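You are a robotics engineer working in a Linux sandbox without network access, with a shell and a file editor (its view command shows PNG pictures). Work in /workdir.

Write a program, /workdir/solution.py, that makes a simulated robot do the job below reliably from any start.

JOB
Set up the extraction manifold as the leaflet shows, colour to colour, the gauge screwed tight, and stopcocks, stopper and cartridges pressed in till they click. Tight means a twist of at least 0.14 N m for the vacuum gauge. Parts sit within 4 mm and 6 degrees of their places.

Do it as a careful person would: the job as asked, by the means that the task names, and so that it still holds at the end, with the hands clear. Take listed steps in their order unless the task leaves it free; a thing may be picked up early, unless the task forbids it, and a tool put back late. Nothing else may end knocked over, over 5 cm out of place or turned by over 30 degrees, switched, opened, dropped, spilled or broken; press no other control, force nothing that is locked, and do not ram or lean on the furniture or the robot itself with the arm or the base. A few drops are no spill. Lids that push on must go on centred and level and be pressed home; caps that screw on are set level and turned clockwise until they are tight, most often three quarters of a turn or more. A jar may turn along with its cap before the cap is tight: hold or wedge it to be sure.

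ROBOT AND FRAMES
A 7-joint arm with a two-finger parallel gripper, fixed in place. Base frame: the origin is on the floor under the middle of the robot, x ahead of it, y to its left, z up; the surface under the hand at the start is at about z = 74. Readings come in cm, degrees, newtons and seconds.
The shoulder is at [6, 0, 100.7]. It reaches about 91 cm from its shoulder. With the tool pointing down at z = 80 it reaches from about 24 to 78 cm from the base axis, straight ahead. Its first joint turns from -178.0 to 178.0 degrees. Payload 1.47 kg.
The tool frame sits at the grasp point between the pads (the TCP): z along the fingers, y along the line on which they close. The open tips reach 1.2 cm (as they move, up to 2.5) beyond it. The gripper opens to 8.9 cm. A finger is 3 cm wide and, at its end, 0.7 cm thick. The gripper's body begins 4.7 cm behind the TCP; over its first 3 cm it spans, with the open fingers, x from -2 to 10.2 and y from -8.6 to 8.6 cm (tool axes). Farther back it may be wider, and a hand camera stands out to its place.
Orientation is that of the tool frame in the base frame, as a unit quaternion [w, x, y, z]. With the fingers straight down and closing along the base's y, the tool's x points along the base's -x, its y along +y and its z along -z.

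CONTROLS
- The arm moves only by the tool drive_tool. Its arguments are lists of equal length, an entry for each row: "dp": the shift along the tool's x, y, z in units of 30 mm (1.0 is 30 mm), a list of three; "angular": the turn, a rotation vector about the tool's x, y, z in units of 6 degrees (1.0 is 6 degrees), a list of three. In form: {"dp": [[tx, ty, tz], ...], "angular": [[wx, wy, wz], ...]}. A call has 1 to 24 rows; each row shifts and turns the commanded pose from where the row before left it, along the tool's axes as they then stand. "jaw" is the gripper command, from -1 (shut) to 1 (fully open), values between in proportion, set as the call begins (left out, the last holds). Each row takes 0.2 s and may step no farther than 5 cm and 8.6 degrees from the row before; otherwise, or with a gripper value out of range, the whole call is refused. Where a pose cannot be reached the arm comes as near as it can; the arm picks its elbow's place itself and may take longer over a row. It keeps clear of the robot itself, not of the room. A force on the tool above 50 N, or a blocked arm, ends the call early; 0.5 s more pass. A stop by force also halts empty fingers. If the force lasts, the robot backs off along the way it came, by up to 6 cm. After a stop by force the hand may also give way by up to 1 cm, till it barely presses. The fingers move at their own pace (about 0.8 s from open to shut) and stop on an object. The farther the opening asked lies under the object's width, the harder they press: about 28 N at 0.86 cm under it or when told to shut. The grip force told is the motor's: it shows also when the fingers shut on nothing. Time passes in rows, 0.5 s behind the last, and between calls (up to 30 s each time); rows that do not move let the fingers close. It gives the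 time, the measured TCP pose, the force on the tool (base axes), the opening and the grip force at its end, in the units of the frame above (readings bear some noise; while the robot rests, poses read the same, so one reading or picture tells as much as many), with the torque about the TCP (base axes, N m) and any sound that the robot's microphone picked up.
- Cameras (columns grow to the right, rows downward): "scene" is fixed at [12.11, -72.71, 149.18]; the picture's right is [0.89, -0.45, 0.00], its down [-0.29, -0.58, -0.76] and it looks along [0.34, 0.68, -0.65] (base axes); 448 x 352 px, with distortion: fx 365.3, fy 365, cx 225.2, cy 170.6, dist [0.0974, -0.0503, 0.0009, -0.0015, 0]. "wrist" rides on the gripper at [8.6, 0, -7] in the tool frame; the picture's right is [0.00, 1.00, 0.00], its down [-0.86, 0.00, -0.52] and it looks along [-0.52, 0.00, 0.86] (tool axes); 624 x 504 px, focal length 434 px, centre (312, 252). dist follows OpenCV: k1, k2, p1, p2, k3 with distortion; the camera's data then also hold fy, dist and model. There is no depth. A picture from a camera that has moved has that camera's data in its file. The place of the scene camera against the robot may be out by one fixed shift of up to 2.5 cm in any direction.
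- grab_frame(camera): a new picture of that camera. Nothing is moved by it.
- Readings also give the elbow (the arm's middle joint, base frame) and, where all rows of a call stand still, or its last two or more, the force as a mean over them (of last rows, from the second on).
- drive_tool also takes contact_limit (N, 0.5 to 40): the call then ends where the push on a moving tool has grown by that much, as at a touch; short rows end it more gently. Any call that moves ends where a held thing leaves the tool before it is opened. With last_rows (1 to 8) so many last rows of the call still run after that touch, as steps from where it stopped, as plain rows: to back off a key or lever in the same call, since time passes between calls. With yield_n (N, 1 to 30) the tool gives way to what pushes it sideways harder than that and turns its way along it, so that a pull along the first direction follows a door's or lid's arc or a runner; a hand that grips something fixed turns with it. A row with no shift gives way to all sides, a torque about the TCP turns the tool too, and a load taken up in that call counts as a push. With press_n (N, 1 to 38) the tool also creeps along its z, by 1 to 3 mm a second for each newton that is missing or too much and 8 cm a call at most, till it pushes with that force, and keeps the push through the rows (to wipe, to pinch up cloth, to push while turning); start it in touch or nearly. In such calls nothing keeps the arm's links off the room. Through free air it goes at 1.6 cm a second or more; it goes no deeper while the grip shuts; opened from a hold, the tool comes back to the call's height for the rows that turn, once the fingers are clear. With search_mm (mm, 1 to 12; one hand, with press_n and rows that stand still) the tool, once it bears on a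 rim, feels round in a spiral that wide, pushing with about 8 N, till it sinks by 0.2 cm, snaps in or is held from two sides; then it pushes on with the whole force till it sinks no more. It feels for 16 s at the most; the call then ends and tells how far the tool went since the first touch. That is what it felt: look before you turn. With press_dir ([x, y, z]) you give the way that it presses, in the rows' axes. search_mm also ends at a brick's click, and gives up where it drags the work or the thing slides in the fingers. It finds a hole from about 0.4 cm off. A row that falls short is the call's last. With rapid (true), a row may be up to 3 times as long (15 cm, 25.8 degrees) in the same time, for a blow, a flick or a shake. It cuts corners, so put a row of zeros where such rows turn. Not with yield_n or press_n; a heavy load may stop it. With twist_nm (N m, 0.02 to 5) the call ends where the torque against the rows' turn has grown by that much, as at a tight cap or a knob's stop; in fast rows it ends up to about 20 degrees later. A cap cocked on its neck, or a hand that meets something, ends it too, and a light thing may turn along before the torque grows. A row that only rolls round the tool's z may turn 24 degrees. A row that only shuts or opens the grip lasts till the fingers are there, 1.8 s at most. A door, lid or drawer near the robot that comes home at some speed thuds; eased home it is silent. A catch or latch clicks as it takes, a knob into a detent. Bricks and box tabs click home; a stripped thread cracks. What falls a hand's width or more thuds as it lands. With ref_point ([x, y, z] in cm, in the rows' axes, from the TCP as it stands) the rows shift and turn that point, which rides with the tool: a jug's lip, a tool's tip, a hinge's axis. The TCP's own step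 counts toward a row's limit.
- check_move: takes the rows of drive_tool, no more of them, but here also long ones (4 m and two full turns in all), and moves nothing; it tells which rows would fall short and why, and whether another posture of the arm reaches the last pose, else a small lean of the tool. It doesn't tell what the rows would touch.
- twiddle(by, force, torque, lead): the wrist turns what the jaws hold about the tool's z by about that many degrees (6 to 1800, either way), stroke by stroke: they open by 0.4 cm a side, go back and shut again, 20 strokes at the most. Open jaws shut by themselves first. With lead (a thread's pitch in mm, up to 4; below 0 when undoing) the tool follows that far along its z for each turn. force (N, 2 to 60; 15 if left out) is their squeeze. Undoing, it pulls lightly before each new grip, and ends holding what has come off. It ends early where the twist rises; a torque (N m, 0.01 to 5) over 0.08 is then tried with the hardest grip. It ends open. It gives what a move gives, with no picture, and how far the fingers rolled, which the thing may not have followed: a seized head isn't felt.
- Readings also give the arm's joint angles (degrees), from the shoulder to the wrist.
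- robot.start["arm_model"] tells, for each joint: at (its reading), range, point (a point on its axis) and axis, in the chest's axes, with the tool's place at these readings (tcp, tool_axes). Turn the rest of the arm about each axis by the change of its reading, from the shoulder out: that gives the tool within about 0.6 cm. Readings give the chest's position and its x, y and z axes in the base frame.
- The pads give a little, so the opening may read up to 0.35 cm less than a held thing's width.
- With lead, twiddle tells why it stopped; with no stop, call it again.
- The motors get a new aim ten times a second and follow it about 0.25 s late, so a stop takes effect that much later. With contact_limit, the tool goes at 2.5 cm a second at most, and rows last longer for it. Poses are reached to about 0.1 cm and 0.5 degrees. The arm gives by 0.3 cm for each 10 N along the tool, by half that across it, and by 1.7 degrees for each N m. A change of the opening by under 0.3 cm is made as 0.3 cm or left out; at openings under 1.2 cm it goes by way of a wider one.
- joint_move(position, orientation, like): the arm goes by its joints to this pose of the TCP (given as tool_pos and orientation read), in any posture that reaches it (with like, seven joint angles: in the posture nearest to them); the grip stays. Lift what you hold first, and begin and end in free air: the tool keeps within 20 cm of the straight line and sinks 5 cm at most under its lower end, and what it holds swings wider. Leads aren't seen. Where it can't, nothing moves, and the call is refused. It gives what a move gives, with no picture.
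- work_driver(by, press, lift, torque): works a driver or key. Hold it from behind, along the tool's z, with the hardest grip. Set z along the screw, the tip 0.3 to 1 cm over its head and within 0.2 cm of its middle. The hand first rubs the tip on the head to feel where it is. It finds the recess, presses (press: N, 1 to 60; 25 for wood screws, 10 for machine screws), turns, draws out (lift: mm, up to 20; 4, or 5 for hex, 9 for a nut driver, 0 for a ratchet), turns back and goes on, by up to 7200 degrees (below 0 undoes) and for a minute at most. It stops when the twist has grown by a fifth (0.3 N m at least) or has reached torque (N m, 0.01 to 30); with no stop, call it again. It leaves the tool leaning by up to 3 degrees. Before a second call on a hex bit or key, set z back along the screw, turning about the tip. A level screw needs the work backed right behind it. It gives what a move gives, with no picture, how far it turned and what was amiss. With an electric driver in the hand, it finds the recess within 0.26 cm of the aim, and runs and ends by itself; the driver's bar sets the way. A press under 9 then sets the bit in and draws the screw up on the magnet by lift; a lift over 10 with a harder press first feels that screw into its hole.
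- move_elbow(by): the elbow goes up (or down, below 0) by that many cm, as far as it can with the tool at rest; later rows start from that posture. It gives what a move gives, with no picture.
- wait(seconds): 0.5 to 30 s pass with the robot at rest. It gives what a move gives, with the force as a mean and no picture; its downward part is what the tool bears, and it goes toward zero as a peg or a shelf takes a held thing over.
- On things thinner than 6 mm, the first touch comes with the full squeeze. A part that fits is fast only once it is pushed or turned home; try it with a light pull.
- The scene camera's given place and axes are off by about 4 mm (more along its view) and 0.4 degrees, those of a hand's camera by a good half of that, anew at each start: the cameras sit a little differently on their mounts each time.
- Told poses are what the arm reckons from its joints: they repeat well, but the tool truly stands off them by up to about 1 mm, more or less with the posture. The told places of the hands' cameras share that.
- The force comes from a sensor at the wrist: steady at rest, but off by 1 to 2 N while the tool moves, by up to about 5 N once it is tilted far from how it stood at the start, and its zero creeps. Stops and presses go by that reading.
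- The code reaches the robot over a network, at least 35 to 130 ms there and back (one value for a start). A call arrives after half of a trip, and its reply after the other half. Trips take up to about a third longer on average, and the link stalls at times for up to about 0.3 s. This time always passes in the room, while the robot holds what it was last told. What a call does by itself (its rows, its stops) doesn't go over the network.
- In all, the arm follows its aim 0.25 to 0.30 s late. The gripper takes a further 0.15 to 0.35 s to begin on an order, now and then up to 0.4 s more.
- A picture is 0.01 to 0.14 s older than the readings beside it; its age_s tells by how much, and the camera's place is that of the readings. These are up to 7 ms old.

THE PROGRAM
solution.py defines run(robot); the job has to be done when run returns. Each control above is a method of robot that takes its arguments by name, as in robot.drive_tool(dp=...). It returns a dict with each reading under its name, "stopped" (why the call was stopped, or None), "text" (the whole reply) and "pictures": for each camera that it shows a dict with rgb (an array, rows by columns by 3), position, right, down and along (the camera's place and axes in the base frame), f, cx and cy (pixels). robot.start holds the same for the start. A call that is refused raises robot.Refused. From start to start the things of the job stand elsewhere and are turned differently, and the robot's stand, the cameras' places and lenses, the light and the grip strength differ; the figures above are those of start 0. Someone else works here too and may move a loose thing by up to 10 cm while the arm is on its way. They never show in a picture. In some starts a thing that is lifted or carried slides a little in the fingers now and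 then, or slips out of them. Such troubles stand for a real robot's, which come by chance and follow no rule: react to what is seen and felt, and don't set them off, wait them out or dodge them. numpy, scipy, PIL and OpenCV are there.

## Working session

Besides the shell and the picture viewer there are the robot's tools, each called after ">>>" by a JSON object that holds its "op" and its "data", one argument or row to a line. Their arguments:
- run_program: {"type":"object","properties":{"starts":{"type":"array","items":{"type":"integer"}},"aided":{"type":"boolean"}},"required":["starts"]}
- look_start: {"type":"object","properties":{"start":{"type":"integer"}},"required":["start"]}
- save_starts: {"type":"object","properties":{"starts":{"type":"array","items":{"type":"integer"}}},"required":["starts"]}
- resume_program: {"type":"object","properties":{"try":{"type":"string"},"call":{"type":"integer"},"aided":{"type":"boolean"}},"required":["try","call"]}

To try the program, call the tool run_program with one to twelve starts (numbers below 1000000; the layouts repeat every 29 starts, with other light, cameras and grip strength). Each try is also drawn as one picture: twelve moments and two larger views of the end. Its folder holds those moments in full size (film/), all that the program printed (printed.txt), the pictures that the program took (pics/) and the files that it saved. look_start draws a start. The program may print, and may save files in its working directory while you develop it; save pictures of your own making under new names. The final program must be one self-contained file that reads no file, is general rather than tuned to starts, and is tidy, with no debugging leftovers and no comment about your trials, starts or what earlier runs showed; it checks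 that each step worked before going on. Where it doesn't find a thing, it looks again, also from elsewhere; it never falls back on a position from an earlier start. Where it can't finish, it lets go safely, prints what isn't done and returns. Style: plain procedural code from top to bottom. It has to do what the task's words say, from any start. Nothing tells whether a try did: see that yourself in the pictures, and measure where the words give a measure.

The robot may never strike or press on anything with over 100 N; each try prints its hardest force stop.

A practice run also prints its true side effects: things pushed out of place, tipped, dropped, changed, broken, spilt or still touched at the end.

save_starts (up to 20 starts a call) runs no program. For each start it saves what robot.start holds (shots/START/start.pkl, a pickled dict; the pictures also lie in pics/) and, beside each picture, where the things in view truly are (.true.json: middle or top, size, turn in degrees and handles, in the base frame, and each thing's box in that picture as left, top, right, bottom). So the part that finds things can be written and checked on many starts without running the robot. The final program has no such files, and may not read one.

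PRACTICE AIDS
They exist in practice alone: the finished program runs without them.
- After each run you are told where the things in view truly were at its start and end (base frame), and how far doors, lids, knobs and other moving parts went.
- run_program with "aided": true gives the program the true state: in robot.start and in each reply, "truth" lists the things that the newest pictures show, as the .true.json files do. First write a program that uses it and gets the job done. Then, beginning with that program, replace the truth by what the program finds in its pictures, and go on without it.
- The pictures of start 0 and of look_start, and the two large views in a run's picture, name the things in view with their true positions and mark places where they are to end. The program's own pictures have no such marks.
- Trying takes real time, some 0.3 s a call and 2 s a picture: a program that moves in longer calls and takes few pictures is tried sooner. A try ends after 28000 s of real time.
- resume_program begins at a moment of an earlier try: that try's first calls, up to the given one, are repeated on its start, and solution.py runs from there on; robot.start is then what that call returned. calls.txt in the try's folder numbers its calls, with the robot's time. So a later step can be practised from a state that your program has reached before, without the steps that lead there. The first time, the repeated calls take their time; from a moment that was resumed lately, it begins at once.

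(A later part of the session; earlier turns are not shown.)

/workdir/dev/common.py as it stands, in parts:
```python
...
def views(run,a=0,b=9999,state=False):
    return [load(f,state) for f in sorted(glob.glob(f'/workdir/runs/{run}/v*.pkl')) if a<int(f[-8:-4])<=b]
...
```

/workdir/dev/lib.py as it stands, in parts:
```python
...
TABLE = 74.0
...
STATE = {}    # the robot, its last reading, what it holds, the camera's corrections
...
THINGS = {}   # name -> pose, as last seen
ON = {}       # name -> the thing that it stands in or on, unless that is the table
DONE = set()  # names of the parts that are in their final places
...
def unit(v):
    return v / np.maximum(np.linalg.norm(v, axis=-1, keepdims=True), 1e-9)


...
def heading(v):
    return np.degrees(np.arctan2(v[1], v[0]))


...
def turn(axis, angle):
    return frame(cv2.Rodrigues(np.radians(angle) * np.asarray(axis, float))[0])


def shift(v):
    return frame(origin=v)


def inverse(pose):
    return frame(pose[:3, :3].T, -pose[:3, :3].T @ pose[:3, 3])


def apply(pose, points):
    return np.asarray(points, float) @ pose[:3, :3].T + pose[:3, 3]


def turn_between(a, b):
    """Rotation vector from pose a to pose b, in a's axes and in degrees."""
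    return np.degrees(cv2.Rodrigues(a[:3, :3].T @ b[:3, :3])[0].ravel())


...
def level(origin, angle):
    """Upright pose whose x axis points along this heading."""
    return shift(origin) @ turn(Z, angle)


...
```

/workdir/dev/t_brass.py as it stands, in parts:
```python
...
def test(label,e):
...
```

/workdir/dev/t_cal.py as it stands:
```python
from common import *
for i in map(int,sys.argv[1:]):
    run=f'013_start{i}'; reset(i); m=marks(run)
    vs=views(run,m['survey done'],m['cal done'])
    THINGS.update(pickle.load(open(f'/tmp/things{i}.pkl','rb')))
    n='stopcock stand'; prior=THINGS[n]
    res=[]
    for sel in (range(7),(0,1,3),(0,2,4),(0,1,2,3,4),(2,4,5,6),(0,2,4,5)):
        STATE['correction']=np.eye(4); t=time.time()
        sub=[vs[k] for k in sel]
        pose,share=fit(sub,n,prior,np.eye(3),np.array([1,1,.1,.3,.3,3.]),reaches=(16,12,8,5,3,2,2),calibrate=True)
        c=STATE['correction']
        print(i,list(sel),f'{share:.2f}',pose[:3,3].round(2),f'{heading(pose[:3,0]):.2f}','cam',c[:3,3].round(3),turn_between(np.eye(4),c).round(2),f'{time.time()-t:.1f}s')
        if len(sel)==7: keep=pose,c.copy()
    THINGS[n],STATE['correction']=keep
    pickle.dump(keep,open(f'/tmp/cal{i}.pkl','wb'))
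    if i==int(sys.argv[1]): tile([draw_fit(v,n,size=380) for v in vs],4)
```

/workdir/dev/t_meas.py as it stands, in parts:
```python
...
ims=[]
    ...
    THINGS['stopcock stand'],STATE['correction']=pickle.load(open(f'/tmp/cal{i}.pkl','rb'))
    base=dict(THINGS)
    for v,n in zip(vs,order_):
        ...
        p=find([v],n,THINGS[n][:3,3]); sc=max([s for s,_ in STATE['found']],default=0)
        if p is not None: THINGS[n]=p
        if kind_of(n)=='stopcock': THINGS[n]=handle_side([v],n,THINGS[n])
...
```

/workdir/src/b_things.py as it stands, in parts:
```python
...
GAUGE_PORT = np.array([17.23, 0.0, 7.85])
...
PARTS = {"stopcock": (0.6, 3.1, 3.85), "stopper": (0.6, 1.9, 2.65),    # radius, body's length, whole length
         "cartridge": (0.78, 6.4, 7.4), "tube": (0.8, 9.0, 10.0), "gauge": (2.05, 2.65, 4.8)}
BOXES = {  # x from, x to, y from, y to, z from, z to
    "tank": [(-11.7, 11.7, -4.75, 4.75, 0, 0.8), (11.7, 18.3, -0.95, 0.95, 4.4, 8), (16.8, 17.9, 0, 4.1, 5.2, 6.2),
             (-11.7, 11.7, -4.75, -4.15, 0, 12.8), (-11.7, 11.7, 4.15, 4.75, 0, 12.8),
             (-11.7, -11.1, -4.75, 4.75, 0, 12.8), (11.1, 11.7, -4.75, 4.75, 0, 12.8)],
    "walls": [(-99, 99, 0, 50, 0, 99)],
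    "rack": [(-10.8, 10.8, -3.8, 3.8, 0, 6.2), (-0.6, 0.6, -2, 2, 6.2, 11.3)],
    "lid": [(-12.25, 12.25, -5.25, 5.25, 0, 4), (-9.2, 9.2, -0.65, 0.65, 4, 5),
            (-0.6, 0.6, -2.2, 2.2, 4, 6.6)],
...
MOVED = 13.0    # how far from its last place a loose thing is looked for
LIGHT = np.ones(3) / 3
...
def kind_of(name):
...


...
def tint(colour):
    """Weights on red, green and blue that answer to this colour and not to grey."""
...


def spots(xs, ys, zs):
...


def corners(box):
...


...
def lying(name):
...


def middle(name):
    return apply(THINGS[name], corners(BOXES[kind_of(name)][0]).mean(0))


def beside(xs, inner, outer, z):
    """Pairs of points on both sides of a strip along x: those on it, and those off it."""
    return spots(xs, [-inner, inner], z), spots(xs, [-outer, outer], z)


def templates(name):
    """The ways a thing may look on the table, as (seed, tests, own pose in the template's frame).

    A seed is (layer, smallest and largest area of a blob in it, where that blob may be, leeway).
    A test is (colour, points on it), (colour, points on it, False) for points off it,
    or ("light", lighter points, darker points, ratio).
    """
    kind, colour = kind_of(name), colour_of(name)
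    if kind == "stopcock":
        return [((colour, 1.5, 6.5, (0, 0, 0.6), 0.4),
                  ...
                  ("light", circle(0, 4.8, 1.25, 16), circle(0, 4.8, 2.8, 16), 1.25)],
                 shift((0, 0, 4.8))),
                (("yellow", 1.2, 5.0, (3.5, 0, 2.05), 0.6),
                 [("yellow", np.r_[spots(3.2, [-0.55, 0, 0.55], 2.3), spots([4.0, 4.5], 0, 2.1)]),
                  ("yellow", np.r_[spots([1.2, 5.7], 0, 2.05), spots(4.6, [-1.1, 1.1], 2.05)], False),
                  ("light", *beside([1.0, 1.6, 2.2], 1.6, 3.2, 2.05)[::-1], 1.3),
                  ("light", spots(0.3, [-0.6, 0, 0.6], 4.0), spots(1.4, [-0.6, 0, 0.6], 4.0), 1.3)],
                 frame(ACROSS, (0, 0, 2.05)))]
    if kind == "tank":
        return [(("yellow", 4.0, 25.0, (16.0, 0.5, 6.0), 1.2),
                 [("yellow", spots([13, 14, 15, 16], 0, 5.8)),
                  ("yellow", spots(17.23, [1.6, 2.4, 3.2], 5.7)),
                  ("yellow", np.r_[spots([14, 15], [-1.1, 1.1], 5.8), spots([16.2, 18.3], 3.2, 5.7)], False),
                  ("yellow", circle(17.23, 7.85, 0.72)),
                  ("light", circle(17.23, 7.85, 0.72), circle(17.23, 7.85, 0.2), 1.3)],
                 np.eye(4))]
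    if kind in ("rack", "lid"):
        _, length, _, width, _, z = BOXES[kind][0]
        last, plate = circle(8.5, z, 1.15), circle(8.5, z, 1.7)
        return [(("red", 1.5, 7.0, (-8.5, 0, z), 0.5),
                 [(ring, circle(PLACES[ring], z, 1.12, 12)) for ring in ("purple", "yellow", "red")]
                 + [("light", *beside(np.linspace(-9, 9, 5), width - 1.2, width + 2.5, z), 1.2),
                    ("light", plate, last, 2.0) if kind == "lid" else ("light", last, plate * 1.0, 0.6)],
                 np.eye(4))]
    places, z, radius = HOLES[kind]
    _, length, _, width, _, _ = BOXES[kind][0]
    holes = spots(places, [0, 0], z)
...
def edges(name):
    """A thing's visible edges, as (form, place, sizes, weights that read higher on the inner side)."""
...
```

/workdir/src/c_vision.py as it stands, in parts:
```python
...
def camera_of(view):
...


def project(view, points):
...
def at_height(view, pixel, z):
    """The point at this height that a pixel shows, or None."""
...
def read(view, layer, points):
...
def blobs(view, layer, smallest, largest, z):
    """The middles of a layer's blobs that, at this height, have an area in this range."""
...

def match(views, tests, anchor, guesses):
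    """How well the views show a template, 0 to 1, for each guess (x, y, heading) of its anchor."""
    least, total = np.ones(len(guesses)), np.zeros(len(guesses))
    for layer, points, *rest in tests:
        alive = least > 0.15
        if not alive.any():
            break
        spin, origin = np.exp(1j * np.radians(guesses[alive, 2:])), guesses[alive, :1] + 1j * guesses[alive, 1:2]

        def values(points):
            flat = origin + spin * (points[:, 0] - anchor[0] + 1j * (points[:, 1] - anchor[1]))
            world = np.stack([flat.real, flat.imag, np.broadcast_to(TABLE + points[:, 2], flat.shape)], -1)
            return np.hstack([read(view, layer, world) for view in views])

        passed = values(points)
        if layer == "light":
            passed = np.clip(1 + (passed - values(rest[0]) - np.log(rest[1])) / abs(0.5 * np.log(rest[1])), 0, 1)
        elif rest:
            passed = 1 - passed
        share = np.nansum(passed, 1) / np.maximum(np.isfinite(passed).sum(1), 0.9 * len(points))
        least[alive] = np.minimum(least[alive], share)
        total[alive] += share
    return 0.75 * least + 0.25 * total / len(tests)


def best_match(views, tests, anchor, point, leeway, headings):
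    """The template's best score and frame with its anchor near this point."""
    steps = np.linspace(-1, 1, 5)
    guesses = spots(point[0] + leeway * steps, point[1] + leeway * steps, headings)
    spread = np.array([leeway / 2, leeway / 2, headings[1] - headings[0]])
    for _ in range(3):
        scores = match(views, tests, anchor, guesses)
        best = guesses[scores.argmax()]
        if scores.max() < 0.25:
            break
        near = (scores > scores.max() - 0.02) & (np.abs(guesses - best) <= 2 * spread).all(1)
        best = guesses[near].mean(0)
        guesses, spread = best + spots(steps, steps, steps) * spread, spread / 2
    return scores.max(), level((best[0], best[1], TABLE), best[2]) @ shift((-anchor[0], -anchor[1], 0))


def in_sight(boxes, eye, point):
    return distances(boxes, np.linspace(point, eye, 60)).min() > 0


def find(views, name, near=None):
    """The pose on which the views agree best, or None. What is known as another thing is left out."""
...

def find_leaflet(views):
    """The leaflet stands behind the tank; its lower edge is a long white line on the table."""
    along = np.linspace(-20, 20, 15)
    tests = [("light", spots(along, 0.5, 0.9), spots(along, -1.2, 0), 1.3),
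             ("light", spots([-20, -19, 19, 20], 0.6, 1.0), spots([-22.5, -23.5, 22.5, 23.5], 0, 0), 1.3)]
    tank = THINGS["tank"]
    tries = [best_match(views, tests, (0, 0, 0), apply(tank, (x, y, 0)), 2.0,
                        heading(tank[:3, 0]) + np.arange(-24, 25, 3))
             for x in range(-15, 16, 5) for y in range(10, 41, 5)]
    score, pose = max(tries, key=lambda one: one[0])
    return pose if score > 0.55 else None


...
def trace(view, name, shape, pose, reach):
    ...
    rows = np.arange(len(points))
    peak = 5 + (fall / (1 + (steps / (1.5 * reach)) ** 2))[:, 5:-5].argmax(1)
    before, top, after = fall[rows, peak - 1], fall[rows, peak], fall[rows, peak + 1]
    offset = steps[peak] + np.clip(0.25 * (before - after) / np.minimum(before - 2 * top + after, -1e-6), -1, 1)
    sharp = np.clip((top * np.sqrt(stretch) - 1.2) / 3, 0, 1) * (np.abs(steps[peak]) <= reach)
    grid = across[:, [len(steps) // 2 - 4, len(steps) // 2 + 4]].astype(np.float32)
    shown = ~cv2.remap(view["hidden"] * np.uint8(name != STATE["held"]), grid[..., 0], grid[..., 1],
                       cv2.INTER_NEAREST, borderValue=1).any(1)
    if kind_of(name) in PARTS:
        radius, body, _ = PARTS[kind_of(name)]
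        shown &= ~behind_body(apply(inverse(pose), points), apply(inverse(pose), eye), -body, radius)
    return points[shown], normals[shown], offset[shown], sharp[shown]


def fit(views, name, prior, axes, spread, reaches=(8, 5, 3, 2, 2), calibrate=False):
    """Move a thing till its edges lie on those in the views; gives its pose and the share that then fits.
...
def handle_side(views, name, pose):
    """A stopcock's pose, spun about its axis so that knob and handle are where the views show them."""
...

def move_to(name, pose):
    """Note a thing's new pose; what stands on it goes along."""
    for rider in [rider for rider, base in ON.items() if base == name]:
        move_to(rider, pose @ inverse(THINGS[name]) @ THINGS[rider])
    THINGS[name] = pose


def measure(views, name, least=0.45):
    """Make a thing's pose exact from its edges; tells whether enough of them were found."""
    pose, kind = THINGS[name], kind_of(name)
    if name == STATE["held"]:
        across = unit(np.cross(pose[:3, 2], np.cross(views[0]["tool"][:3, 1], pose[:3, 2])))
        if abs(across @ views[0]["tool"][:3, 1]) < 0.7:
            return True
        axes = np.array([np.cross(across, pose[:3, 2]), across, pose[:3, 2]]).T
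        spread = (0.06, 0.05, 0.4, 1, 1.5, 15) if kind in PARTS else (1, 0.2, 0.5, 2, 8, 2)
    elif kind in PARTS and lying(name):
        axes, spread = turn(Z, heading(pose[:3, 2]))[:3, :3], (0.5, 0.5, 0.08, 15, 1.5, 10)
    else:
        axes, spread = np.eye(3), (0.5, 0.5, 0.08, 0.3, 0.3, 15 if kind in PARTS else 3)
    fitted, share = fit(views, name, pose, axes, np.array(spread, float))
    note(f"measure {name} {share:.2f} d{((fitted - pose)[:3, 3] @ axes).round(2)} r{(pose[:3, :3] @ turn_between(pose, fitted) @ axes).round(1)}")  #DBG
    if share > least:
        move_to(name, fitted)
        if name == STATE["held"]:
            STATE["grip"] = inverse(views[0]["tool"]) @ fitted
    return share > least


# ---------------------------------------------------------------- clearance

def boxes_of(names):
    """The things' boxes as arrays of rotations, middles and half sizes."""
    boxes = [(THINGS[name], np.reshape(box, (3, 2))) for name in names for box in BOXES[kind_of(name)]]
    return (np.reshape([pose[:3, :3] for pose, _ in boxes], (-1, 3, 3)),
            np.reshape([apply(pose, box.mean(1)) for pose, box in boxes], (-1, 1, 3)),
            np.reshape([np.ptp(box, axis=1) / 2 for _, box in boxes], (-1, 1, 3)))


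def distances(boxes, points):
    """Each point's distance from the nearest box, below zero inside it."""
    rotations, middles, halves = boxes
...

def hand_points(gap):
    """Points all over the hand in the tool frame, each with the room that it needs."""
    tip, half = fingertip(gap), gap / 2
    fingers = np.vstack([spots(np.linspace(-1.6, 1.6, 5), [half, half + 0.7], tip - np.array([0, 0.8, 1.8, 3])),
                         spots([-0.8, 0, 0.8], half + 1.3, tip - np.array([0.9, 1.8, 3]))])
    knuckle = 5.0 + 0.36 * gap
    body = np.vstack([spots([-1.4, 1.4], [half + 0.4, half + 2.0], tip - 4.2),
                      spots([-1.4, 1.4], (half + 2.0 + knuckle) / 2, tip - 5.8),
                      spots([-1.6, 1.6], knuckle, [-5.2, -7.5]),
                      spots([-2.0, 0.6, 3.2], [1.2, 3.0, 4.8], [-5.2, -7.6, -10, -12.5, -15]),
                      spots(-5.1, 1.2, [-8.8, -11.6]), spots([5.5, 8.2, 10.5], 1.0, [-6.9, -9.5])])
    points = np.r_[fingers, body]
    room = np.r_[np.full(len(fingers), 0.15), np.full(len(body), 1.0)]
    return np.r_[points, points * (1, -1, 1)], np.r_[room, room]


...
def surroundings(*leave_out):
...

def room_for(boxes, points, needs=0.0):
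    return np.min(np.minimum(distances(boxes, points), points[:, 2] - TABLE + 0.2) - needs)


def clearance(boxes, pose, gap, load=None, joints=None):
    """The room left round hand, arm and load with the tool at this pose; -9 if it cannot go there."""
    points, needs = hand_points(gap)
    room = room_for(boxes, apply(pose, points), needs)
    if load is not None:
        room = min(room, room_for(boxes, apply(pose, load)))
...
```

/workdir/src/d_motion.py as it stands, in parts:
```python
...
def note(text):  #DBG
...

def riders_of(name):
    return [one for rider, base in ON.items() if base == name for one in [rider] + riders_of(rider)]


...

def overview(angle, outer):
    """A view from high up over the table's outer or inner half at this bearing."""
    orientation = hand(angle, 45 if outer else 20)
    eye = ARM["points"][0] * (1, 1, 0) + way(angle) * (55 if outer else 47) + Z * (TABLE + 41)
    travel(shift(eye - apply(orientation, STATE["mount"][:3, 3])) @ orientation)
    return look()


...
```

View /workdir/v/a.png

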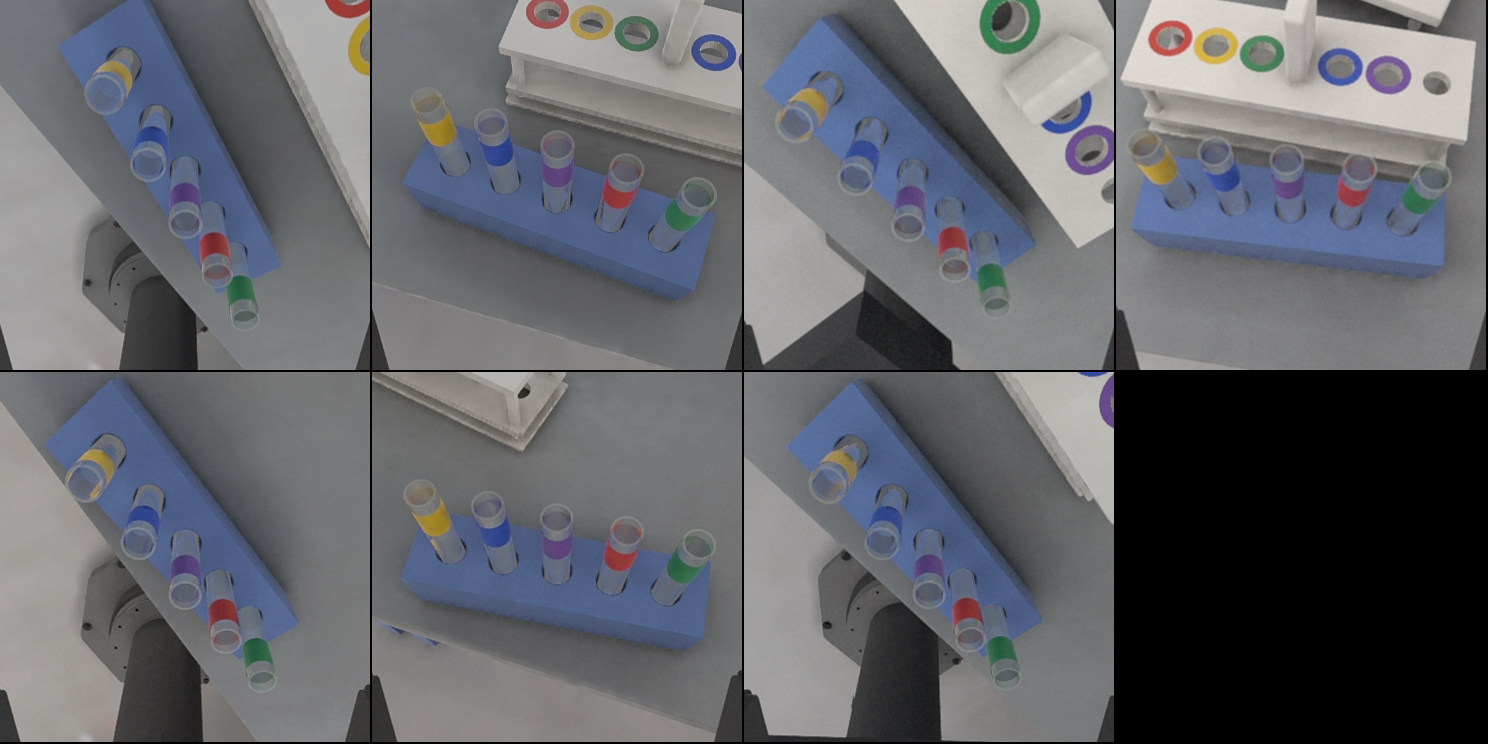

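```bash
cd /workdir
python - <<'E'
s=open('src/b_things.py').read()
s=s.replace('''    "tank": [(-11.7, 11.7, -4.75, 4.75, 0, 0.8), (11.7, 18.3, -0.95, 0.95, 4.4, 8), (16.8, 17.9, 0, 4.1, 5.2, 6.2),
             (-11.7, 11.7, -4.75, -4.15, 0, 12.8), (-11.7, 11.7, 4.15, 4.75, 0, 12.8),
             (-11.7, -11.1, -4.75, 4.75, 0, 12.8), (11.1, 11.7, -4.75, 4.75, 0, 12.8)],
    "walls": [(-99, 99, 0, 50, 0, 99)],
''','''    "tank": [(-11.7, 11.7, -4.75, 4.75, 0, 0.8),
             (-11.7, 11.7, -4.75, -4.15, 0, 12.8), (-11.7, 11.7, 4.15, 4.75, 0, 12.8),
             (-11.7, -11.1, -4.75, 4.75, 0, 12.8), (11.1, 11.7, -4.75, 4.75, 0, 12.8)],
    "brass": [(16.25, 18.2, -0.98, 0.98, 4.4, 7.85), (11.7, 17, -0.7, 0.7, 5.1, 6.5), (16.8, 17.7, 0, 4.1, 5.2, 6.2)],
    "table's end": [(0, 50, -10, 99, 0, 99)],
''')
a=s.index('    if kind == "tank":\n        brass'); b=s.index('    _, length, _, width, _, z = BOXES[kind][0]\n    if kind == "rack":')
s=s[:a]+'''    if kind == "brass":
        return [("ring", shift(GAUGE_PORT), (0.5,), -LIGHT),
                ("sides", shift(GAUGE_PORT), (-3.1, -0.1, 0.98), tint("yellow")),
                ("sides", shift((0, 0, 5.8)) @ turn(Y, 90), (12.8, 15.8, 0.57), tint("yellow")),
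                ("sides", shift((GAUGE_PORT[0], 0, 5.7)) @ turn(X, -90), (1.3, 3.8, 0.38), tint("yellow"))]
    if kind == "tank":
        return edges("brass") + [("plate", shift((0, 0, 12.77)), (11.69, 4.72), -LIGHT)]
'''+s[b:]
s=s.replace('''def middle(name):
    return apply(THINGS[name], corners(BOXES[kind_of(name)][0]).mean(0))
''','''def middle(name):
    return apply(THINGS[name], corners(BOXES[kind_of(name)][0]).mean(0))


def riders_of(name):
    return [one for rider, base in ON.items() if base == name for one in [rider] + riders_of(rider)]


def bases_of(name):
    return [ON[name]] + bases_of(ON[name]) if name in ON else []


def move_to(name, pose):
    """Note a thing's new pose; what stands on it goes along."""
    for rider in [rider for rider, base in ON.items() if base == name]:
        move_to(rider, pose @ inverse(THINGS[name]) @ THINGS[rider])
    THINGS[name] = pose
''')
open('src/b_things.py','w').write(s)

s=open('src/c_vision.py').read()
# floor height from the seed point
s=s.replace('''def match(views, tests, anchor, guesses):
    """How well the views show a template, 0 to 1, for each guess (x, y, heading) of its anchor."""''','''def match(views, tests, anchor, floor, guesses):
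    """How well the views show a template on this floor, 0 to 1, for each guess (x, y, heading) of its anchor."""''')
s=s.replace("np.broadcast_to(TABLE + points[:, 2], flat.shape)","np.broadcast_to(floor + points[:, 2], flat.shape)")
s=s.replace('''    steps = np.linspace(-1, 1, 5)
    guesses = spots(''','''    steps, floor = np.linspace(-1, 1, 5), point[2] - anchor[2]
    guesses = spots(''')
s=s.replace("scores = match(views, tests, anchor, guesses)","scores = match(views, tests, anchor, floor, guesses)")
s=s.replace("level((best[0], best[1], TABLE), best[2])","level((best[0], best[1], floor), best[2])")
a=s.index('def in_sight('); b=s.index('def find_leaflet(')
s=s[:a]+'''def find(views, name, near=None, floor=TABLE, least=0.55):
    """The pose on which the views agree best, or None. What is known as another thing is left out."""
    others, found = opaque(name, *riders_of(name), *bases_of(name)), []
    for (layer, smallest, largest, anchor, leeway), tests, own in templates(name):
        points = np.vstack([test[1] for test in tests])
        step = np.clip(25 / np.linalg.norm((points - anchor)[:, :2], axis=1).max(), 2, 10)
        for view in views:
            for point in blobs(view, layer, smallest, largest, floor + anchor[2]):
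                if near is not None and np.linalg.norm((point - near)[:2]) > MOVED + np.hypot(*anchor[:2]):
                    continue
                eye = camera_of(view)[:3, 3]
                ground = at_height(view, project(view, point), floor + min(anchor[2], 0.6))
                if not in_sight(others, eye, [point if name in ("rack", "lid", "tank") else ground]).all():
                    continue
                score, pose = best_match([view], tests, anchor, point, leeway, np.arange(0, 360, step))
                if score < least:
                    continue
                scores, point = [score], apply(pose, anchor)
                for other in views:
                    if (other is not view and np.isfinite(read(other, "light", apply(pose, points)[None])).all()
                            and in_sight(others, camera_of(other)[:3, 3], [point]).all()):
                        scores.append(best_match([other], tests, anchor, point, 0.3,
                                                 heading(pose[:3, 0]) + step * np.arange(-1, 2))[0])
                if np.mean(scores) > least:
                    found.append(((sum(scores) + 0.5) / (len(scores) + 1) + 0.2 * score, pose @ own))
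    STATE["found"] = found  #DBG
    return max(found, key=lambda one: one[0])[1] if found else None


'''+s[b:]
s=s.replace('''                ground = at_height(view, project(view, point), floor + min(anchor[2], 0.6))
                if not in_sight(others, eye, [point if name in ("rack", "lid", "tank") else ground]).all():
''','''                if not in_sight(others, eye, [point + 1.3 * unit(point - eye) * (name == "gauge")]).all():
''')
s=s.replace('''    if kind_of(name) in PARTS:
        radius, body, _''','''    if name != STATE["held"]:
        shown &= in_sight(opaque(name, *["brass"] * (name == "tank")), eye, points)
    if kind_of(name) in PARTS:
        radius, body, _''')
a=s.index('def move_to('); b=s.index('# ---------------------------------------------------------------- clearance')
s=s[:a]+'''def measure(views, name, least=0.45):
    """Make a thing's pose exact from its edges; tells whether enough of them were found."""
    pose, kind = THINGS[name], kind_of(name)
    axes, spread, priors = np.eye(3), (0.5, 0.5, 0.08, 0.3, 0.3, 15 if kind in PARTS else 3), [pose]
    if name == STATE["held"] and kind in PARTS:
        closing = views[0]["tool"][:3, 1]
        aside = unit(np.cross(closing, pose[:3, 2]))
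        axes, spread = np.array([aside, np.cross(pose[:3, 2], aside), pose[:3, 2]]).T, (0.06, 0.05, 0.4, 1, 1.5, 15)
        priors += [pose @ shift(Z * slid) for slid in (-0.3, 0.3, -0.6)]
    elif name == STATE["held"]:
        axes, spread = views[0]["tool"][:3, :3], (0.5, 0.2, 0.5, 2, 8, 2)
        priors += [shift(-Z * slid) @ pose for slid in (0.4, 0.8)]
    elif kind in PARTS and lying(name):
        axes, spread = turn(Z, heading(pose[:3, 2]))[:3, :3], (0.5, 0.5, 0.08, 15, 1.5, 10)
        priors += [pose @ shift(Z * along) for along in (-0.4, 0.4)]
    elif kind == "tank":
        priors += [pose @ shift(GAUGE_PORT) @ turn(Z, side * angle) @ shift(-GAUGE_PORT)
                   for angle in range(2, 32, 2) for side in (-1, 1)]
    fitted, share = pose, 0.0
    for prior in priors:
        fitted, share = max((fitted, share), fit(views, name, prior, axes, spread), key=lambda one: one[1])
        if share > 0.75:
            break
    if kind == "stopcock" and name != STATE["held"] and name not in DONE:
        fitted, share = fit(views, name, handle_side(views, name, fitted), axes, spread, (4, 3, 2, 2))
    note(f"measure {name} {share:.2f} d{((fitted - pose)[:3, 3] @ axes).round(2)} r{(pose[:3, :3] @ turn_between(pose, fitted) @ axes).round(1)}")  #DBG
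    if share > least:
        move_to(name, fitted)
        if name == STATE["held"]:
            STATE["grip"] = inverse(views[0]["tool"]) @ fitted
    return share > least


'''+s[b:]
s=s.replace('''def hand_points(gap):''','''def in_sight(boxes, eye, points):
    """Which points no box hides from the eye."""
    rotations, middles, halves = boxes
    start, rays = (eye - middles) @ rotations, (np.asarray(points) - eye) @ rotations + 1e-9
    faces = np.array([(-halves - start) / rays, (halves - start) / rays])
    entry, leave = faces.min(0).max(2), faces.max(0).min(2)
    return ~((entry < leave) & (entry < 0.997) & (leave > 0)).any(0)


def hand_points(gap):''')
s=s.replace('''def room_for(boxes, points, needs=0.0):
    return np.min(np.minimum(distances(boxes, points), points[:, 2] - TABLE + 0.2) - needs)


def clearance(boxes, pose, gap, load=None, joints=None):
    """The room left round hand, arm and load with the tool at this pose; -9 if it cannot go there."""
    points, needs = hand_points(gap)
    room = room_for(boxes, apply(pose, points), needs)
''','''def opaque(*leave_out):
    return surroundings("tank", "table's end", *leave_out)


def room_for(boxes, points, needs=0.0, low=False):
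    """The room left round these points. For work low down, the table counts only where they meet it."""
    over_table = np.min(points[:, 2] - TABLE + 0.2 - needs)
    return min(np.min(distances(boxes, points) - needs), over_table * (20 if low else 1))


def clearance(boxes, pose, gap, load=None, joints=None, low=False):
    """The room left round hand, arm and load with the tool at this pose; -9 if it cannot go there."""
    points, needs = hand_points(gap)
    room = room_for(boxes, apply(pose, points), needs, low)
''')
open('src/c_vision.py','w').write(s)

s=open('src/d_motion.py').read()
a=s.index('def riders_of('); b=s.index('def overview(')
s=s[:a]+s[b:]
open('src/d_motion.py','w').write(s)
E
cd dev; sed -i "s/        THINGS\[n\]=p$/        THINGS[n]=p\n        if n=='tank': THINGS['brass']=p; ON['brass']='tank'/" t_find.py; python t_find.py 0 1 3 4 7 9 10 12; sed -i "s/        if kind_of(n)=='stopcock': THINGS\[n\]=handle_side.*//; s/    base=dict(THINGS)/    base=dict(THINGS); ON['brass']='tank'/; s/if p is not None: THINGS\[n\]=p/if p is not None: move_to(n,p)/" t_meas.py; python t_meas.py tank 0 1 10 4 7 12;  python t_meas.py gauge,stopper,stopcock 1 3 7
```

```text
0 6s lid:0.83/0.00 ; leaf [ 3. 26.] -8; cartridge stand:0.95/0.86 ; tube stand:0.95/0.75 ; stopcock stand:1.07/0.87 ; gauge stand:0.90/0.79 
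1 6s lid:0.88/0.00 ; leaf [ 5. 23.] 4; cartridge stand:0.95/0.86 ; yellow cartridge:0.77/0.00 ; gauge stand:0.94/0.75 ; stopper:1.03/0.74 
3 6s leaf [ 1. 19.] -1; tube stand:0.95/0.83 ; stopcock stand:1.03/0.78 ; gauge stand:0.96/0.79 ; stopper:1.07/0.88 
4 6s lid:0.85/0.00 ; leaf [ 3. 23.] 9; cartridge stand:1.01/0.83 ; tube stand:1.03/0.87 ; stopcock stand:1.03/0.76 ; blue cartridge:0.80/0.00 ; gauge stand:0.97/0.84 ; stopper:1.03/0.88 
7 5s lid:0.76/0.00 ; leaf [ 3. 24.] -0; cartridge stand:1.01/0.86 ; gauge stand:0.97/0.84 ; stopper:1.04/0.84 
9 6s leaf [12. 24.] 11; cartridge stand:0.95/0.83 ; tube stand:0.95/0.80 ; gauge stand:0.94/0.85 ; stopper:1.02/0.74 
10 4s lid:0.83/0.00 ; leaf [15. 22.] -2; cartridge stand:1.01/0.83 ; gauge stand:0.95/0.80 ; stopper:1.00/0.86 
12 5s lid:0.84/0.00 ; leaf [ 7. 23.] -1; tube stand:0.97/0.85 ; stopcock stand:1.07/0.85 ; green stopcock:0.88/0.00 ; gauge stand:1.00/0.76 
0 0.85  tank 0.87 d[-0.11 -0.06 -0.02] r[ 0.3  0.2 -0.6] -> [57.01 17.6  73.98] -90.1
0 0.95  tank 0.86 d[-0.14  0.17 -0.01] r[0.1 0.2 0.6] -> [57.   17.58 73.99] -90.1
0 0.95  tank 0.64 d[ 0.37  0.03 -0.02] r[ 0.   0.  -1.1] -> [57.01 17.56 73.98] -90.0
1 0.84  tank 0.80 d[-0.65  0.27  0.07] r[0.2 0.2 1.7] -> [46.94  2.64 74.07] -90.2
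1 0.79  tank 0.86 d[-0.99  0.16  0.06] r[-0.1  0.2  3.1] -> [46.99  2.63 74.06] -90.1
1 0.95  tank 0.60 d[-1.07  0.06  0.01] r[-0.2 -0.   3.6] -> [47.15  2.57 74.01] -90.3
10 0.90  tank 0.87 d[-0.97  0.14 -0.  ] r[0.  0.  2.9] -> [51.98 12.47 74.  ] -90.1
10 0.94  tank 0.90 d[-0.79  0.08 -0.03] r[-0.2  0.1  2.1] -> [51.96 12.5  73.97] -90.1
10 0.95  tank 0.57 d[ 0.43  0.01 -0.02] r[-0.   0.1 -1.3] -> [52.02 12.52 73.98] -90.1
4 0.87  tank 0.90 d[-1.22  0.21 -0.  ] r[0.2 0.  3.9] -> [52.04 12.54 74.  ] -90.1
4 0.89  tank 0.91 d[ 0.68 -0.14  0.03] r[ 0.1  0.1 -2. ] -> [52.06 12.53 74.03] -90.1
4 0.95  tank 0.62 d[ 0.05 -0.01  0.  ] r[-0.2 -0.2  0.1] -> [51.87 12.47 74.  ] -89.2
7 0.92  tank 0.80 d[-0.73  0.16 -0.09] r[ 0.1 -0.   2. ] -> [52.03 12.43 73.91] -90.1
7 0.94  tank 0.87 d[-0.83 -0.32 -0.14] r[-0.  -0.1  2.9] -> [52.05 12.42 73.86] -90.2
7 0.95  tank 0.64 d[0.4  0.01 0.01] r[-0.1 -0.  -1.2] -> [51.89 12.44 74.01] -89.8
12 0.88  tank 0.79 d[-0.87 -0.57  0.  ] r[-0.   0.2  3.2] -> [34.85 45.66 74.  ] -44.9
12 0.91  tank 0.77 d[-0.68 -0.53 -0.03] r[-0.2  0.1  2.3] -> [34.87 45.61 73.97] -44.9
12 0.95  tank 0.59 d[0.59 0.59 0.  ] r[-0.1 -0.  -2.8] -> [34.84 45.59 74.  ] -44.6
1 0.95  gauge 0.65 d[0.2  0.05 0.01] r[ 0.6 -0.1  2.9] -> [ 27.52 -20.95  76.06] 88.1
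1 0.95  stopper 0.57 d[-0.46 -0.16 -0.01] r[ -0.4  -0.  -16.5] -> [ 47.33 -46.98  74.59] -176.5
1 0.95  yellow stopcock 0.77 d[-0.24  0.26 -0.03] r[164.4   4.9   0.9] -> [39.52 -5.83 74.57] -87.4
1 0.95  blue stopcock 0.83 d[-0.04  0.31 -0.02] r[166.4   4.5  -0.2] -> [55.84 -9.82 74.58] -75.6
3 0.00  gauge 0.73 d[0.24 0.03 0.  ] r[-0.  0.  0.] -> [ 31.98 -33.07  78.8 ] 3.8
3 0.95  stopper 0.79 d[-0.31  0.17 -0.01] r[ 0.1 -0.   4.1] -> [36.41 -1.9  74.59] -115.5
3 0.95  yellow stopcock 0.61 d[ 0.15 -0.08 -0.01] r[164.1  -1.9   0.6] -> [ 48.26 -14.36  74.59] -13.7
3 0.95  blue stopcock 0.66 d[-0.13 -0.21 -0.  ] r[170.7  -3.8   1.4] -> [35.28  7.65 74.6 ] 110.0
7 0.95  gauge 1.00 d[0.01 0.04 0.02] r[-0. -0. -0.] -> [42.11  2.13 78.82] 6.9
7 0.90  stopper 0.73 d[ 0.25 -0.18 -0.01] r[-0.2 -0.1 -1.6] -> [ 34.71 -14.45  74.59] -21.3
7 0.84  yellow stopcock 0.69 d[-0.42  0.31 -0.05] r[-125.2  -16.7    3.5] -> [ 50.88 -19.78  74.55] 138.6
7 0.95  blue stopcock 0.74 d[-0.1   0.17 -0.  ] r[164.4   2.5   0.2] -> [ 41.68 -39.99  74.6 ] -163.2
```

```bash
cd /workdir; grep -i -A3 "twid\|rolled" runs/005_start0/printed.txt | cut -c1-600 | head -20; cat runs/011_start0/calls.txt | grep -i press | cut -c1-260 | head -8
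```

```text
twiddle t 159.7 [57.1, 0.32, 86.3] F [0.1, -0.4, -0.1] T [0.06, 0.02, -0.01] gap 6.15 0.0  {'mean force': [0.08, -0.44, -0.1], 'fingers rolled': 990.0, 'strokes': 7}
8, -0.44, -0.1]
ft_torque: [0.06, 0.02, -0.01]
finger_gap: 6.15
--
fingers rolled: 990.0
strokes: 7
twiddle t 184.7 [57.02, 0.22, 86.32] F [-0.2, -0.2, 0.1] T [0.03, -0.04, 0.0] gap 6.15 0.1 the twist at the wrist rose to the torque asked for {'mean force': [-0.3, -0.16, 0.09], 'fingers rolled': 83.0, 'strokes': 3}
p: 6.15
grip_force: 0.1
joint angles: [6.8, 15.0, -6.8, 116.1, 1.9, 49.3, 68.3]
--
fingers rolled: 83.0
strokes: 3
stopped: the twist at the wrist rose to the torque asked for
  exact  0 (array([ 0.  ,  0.02, -0.06]), array([-0.23, -0.23,  0.15]))
```

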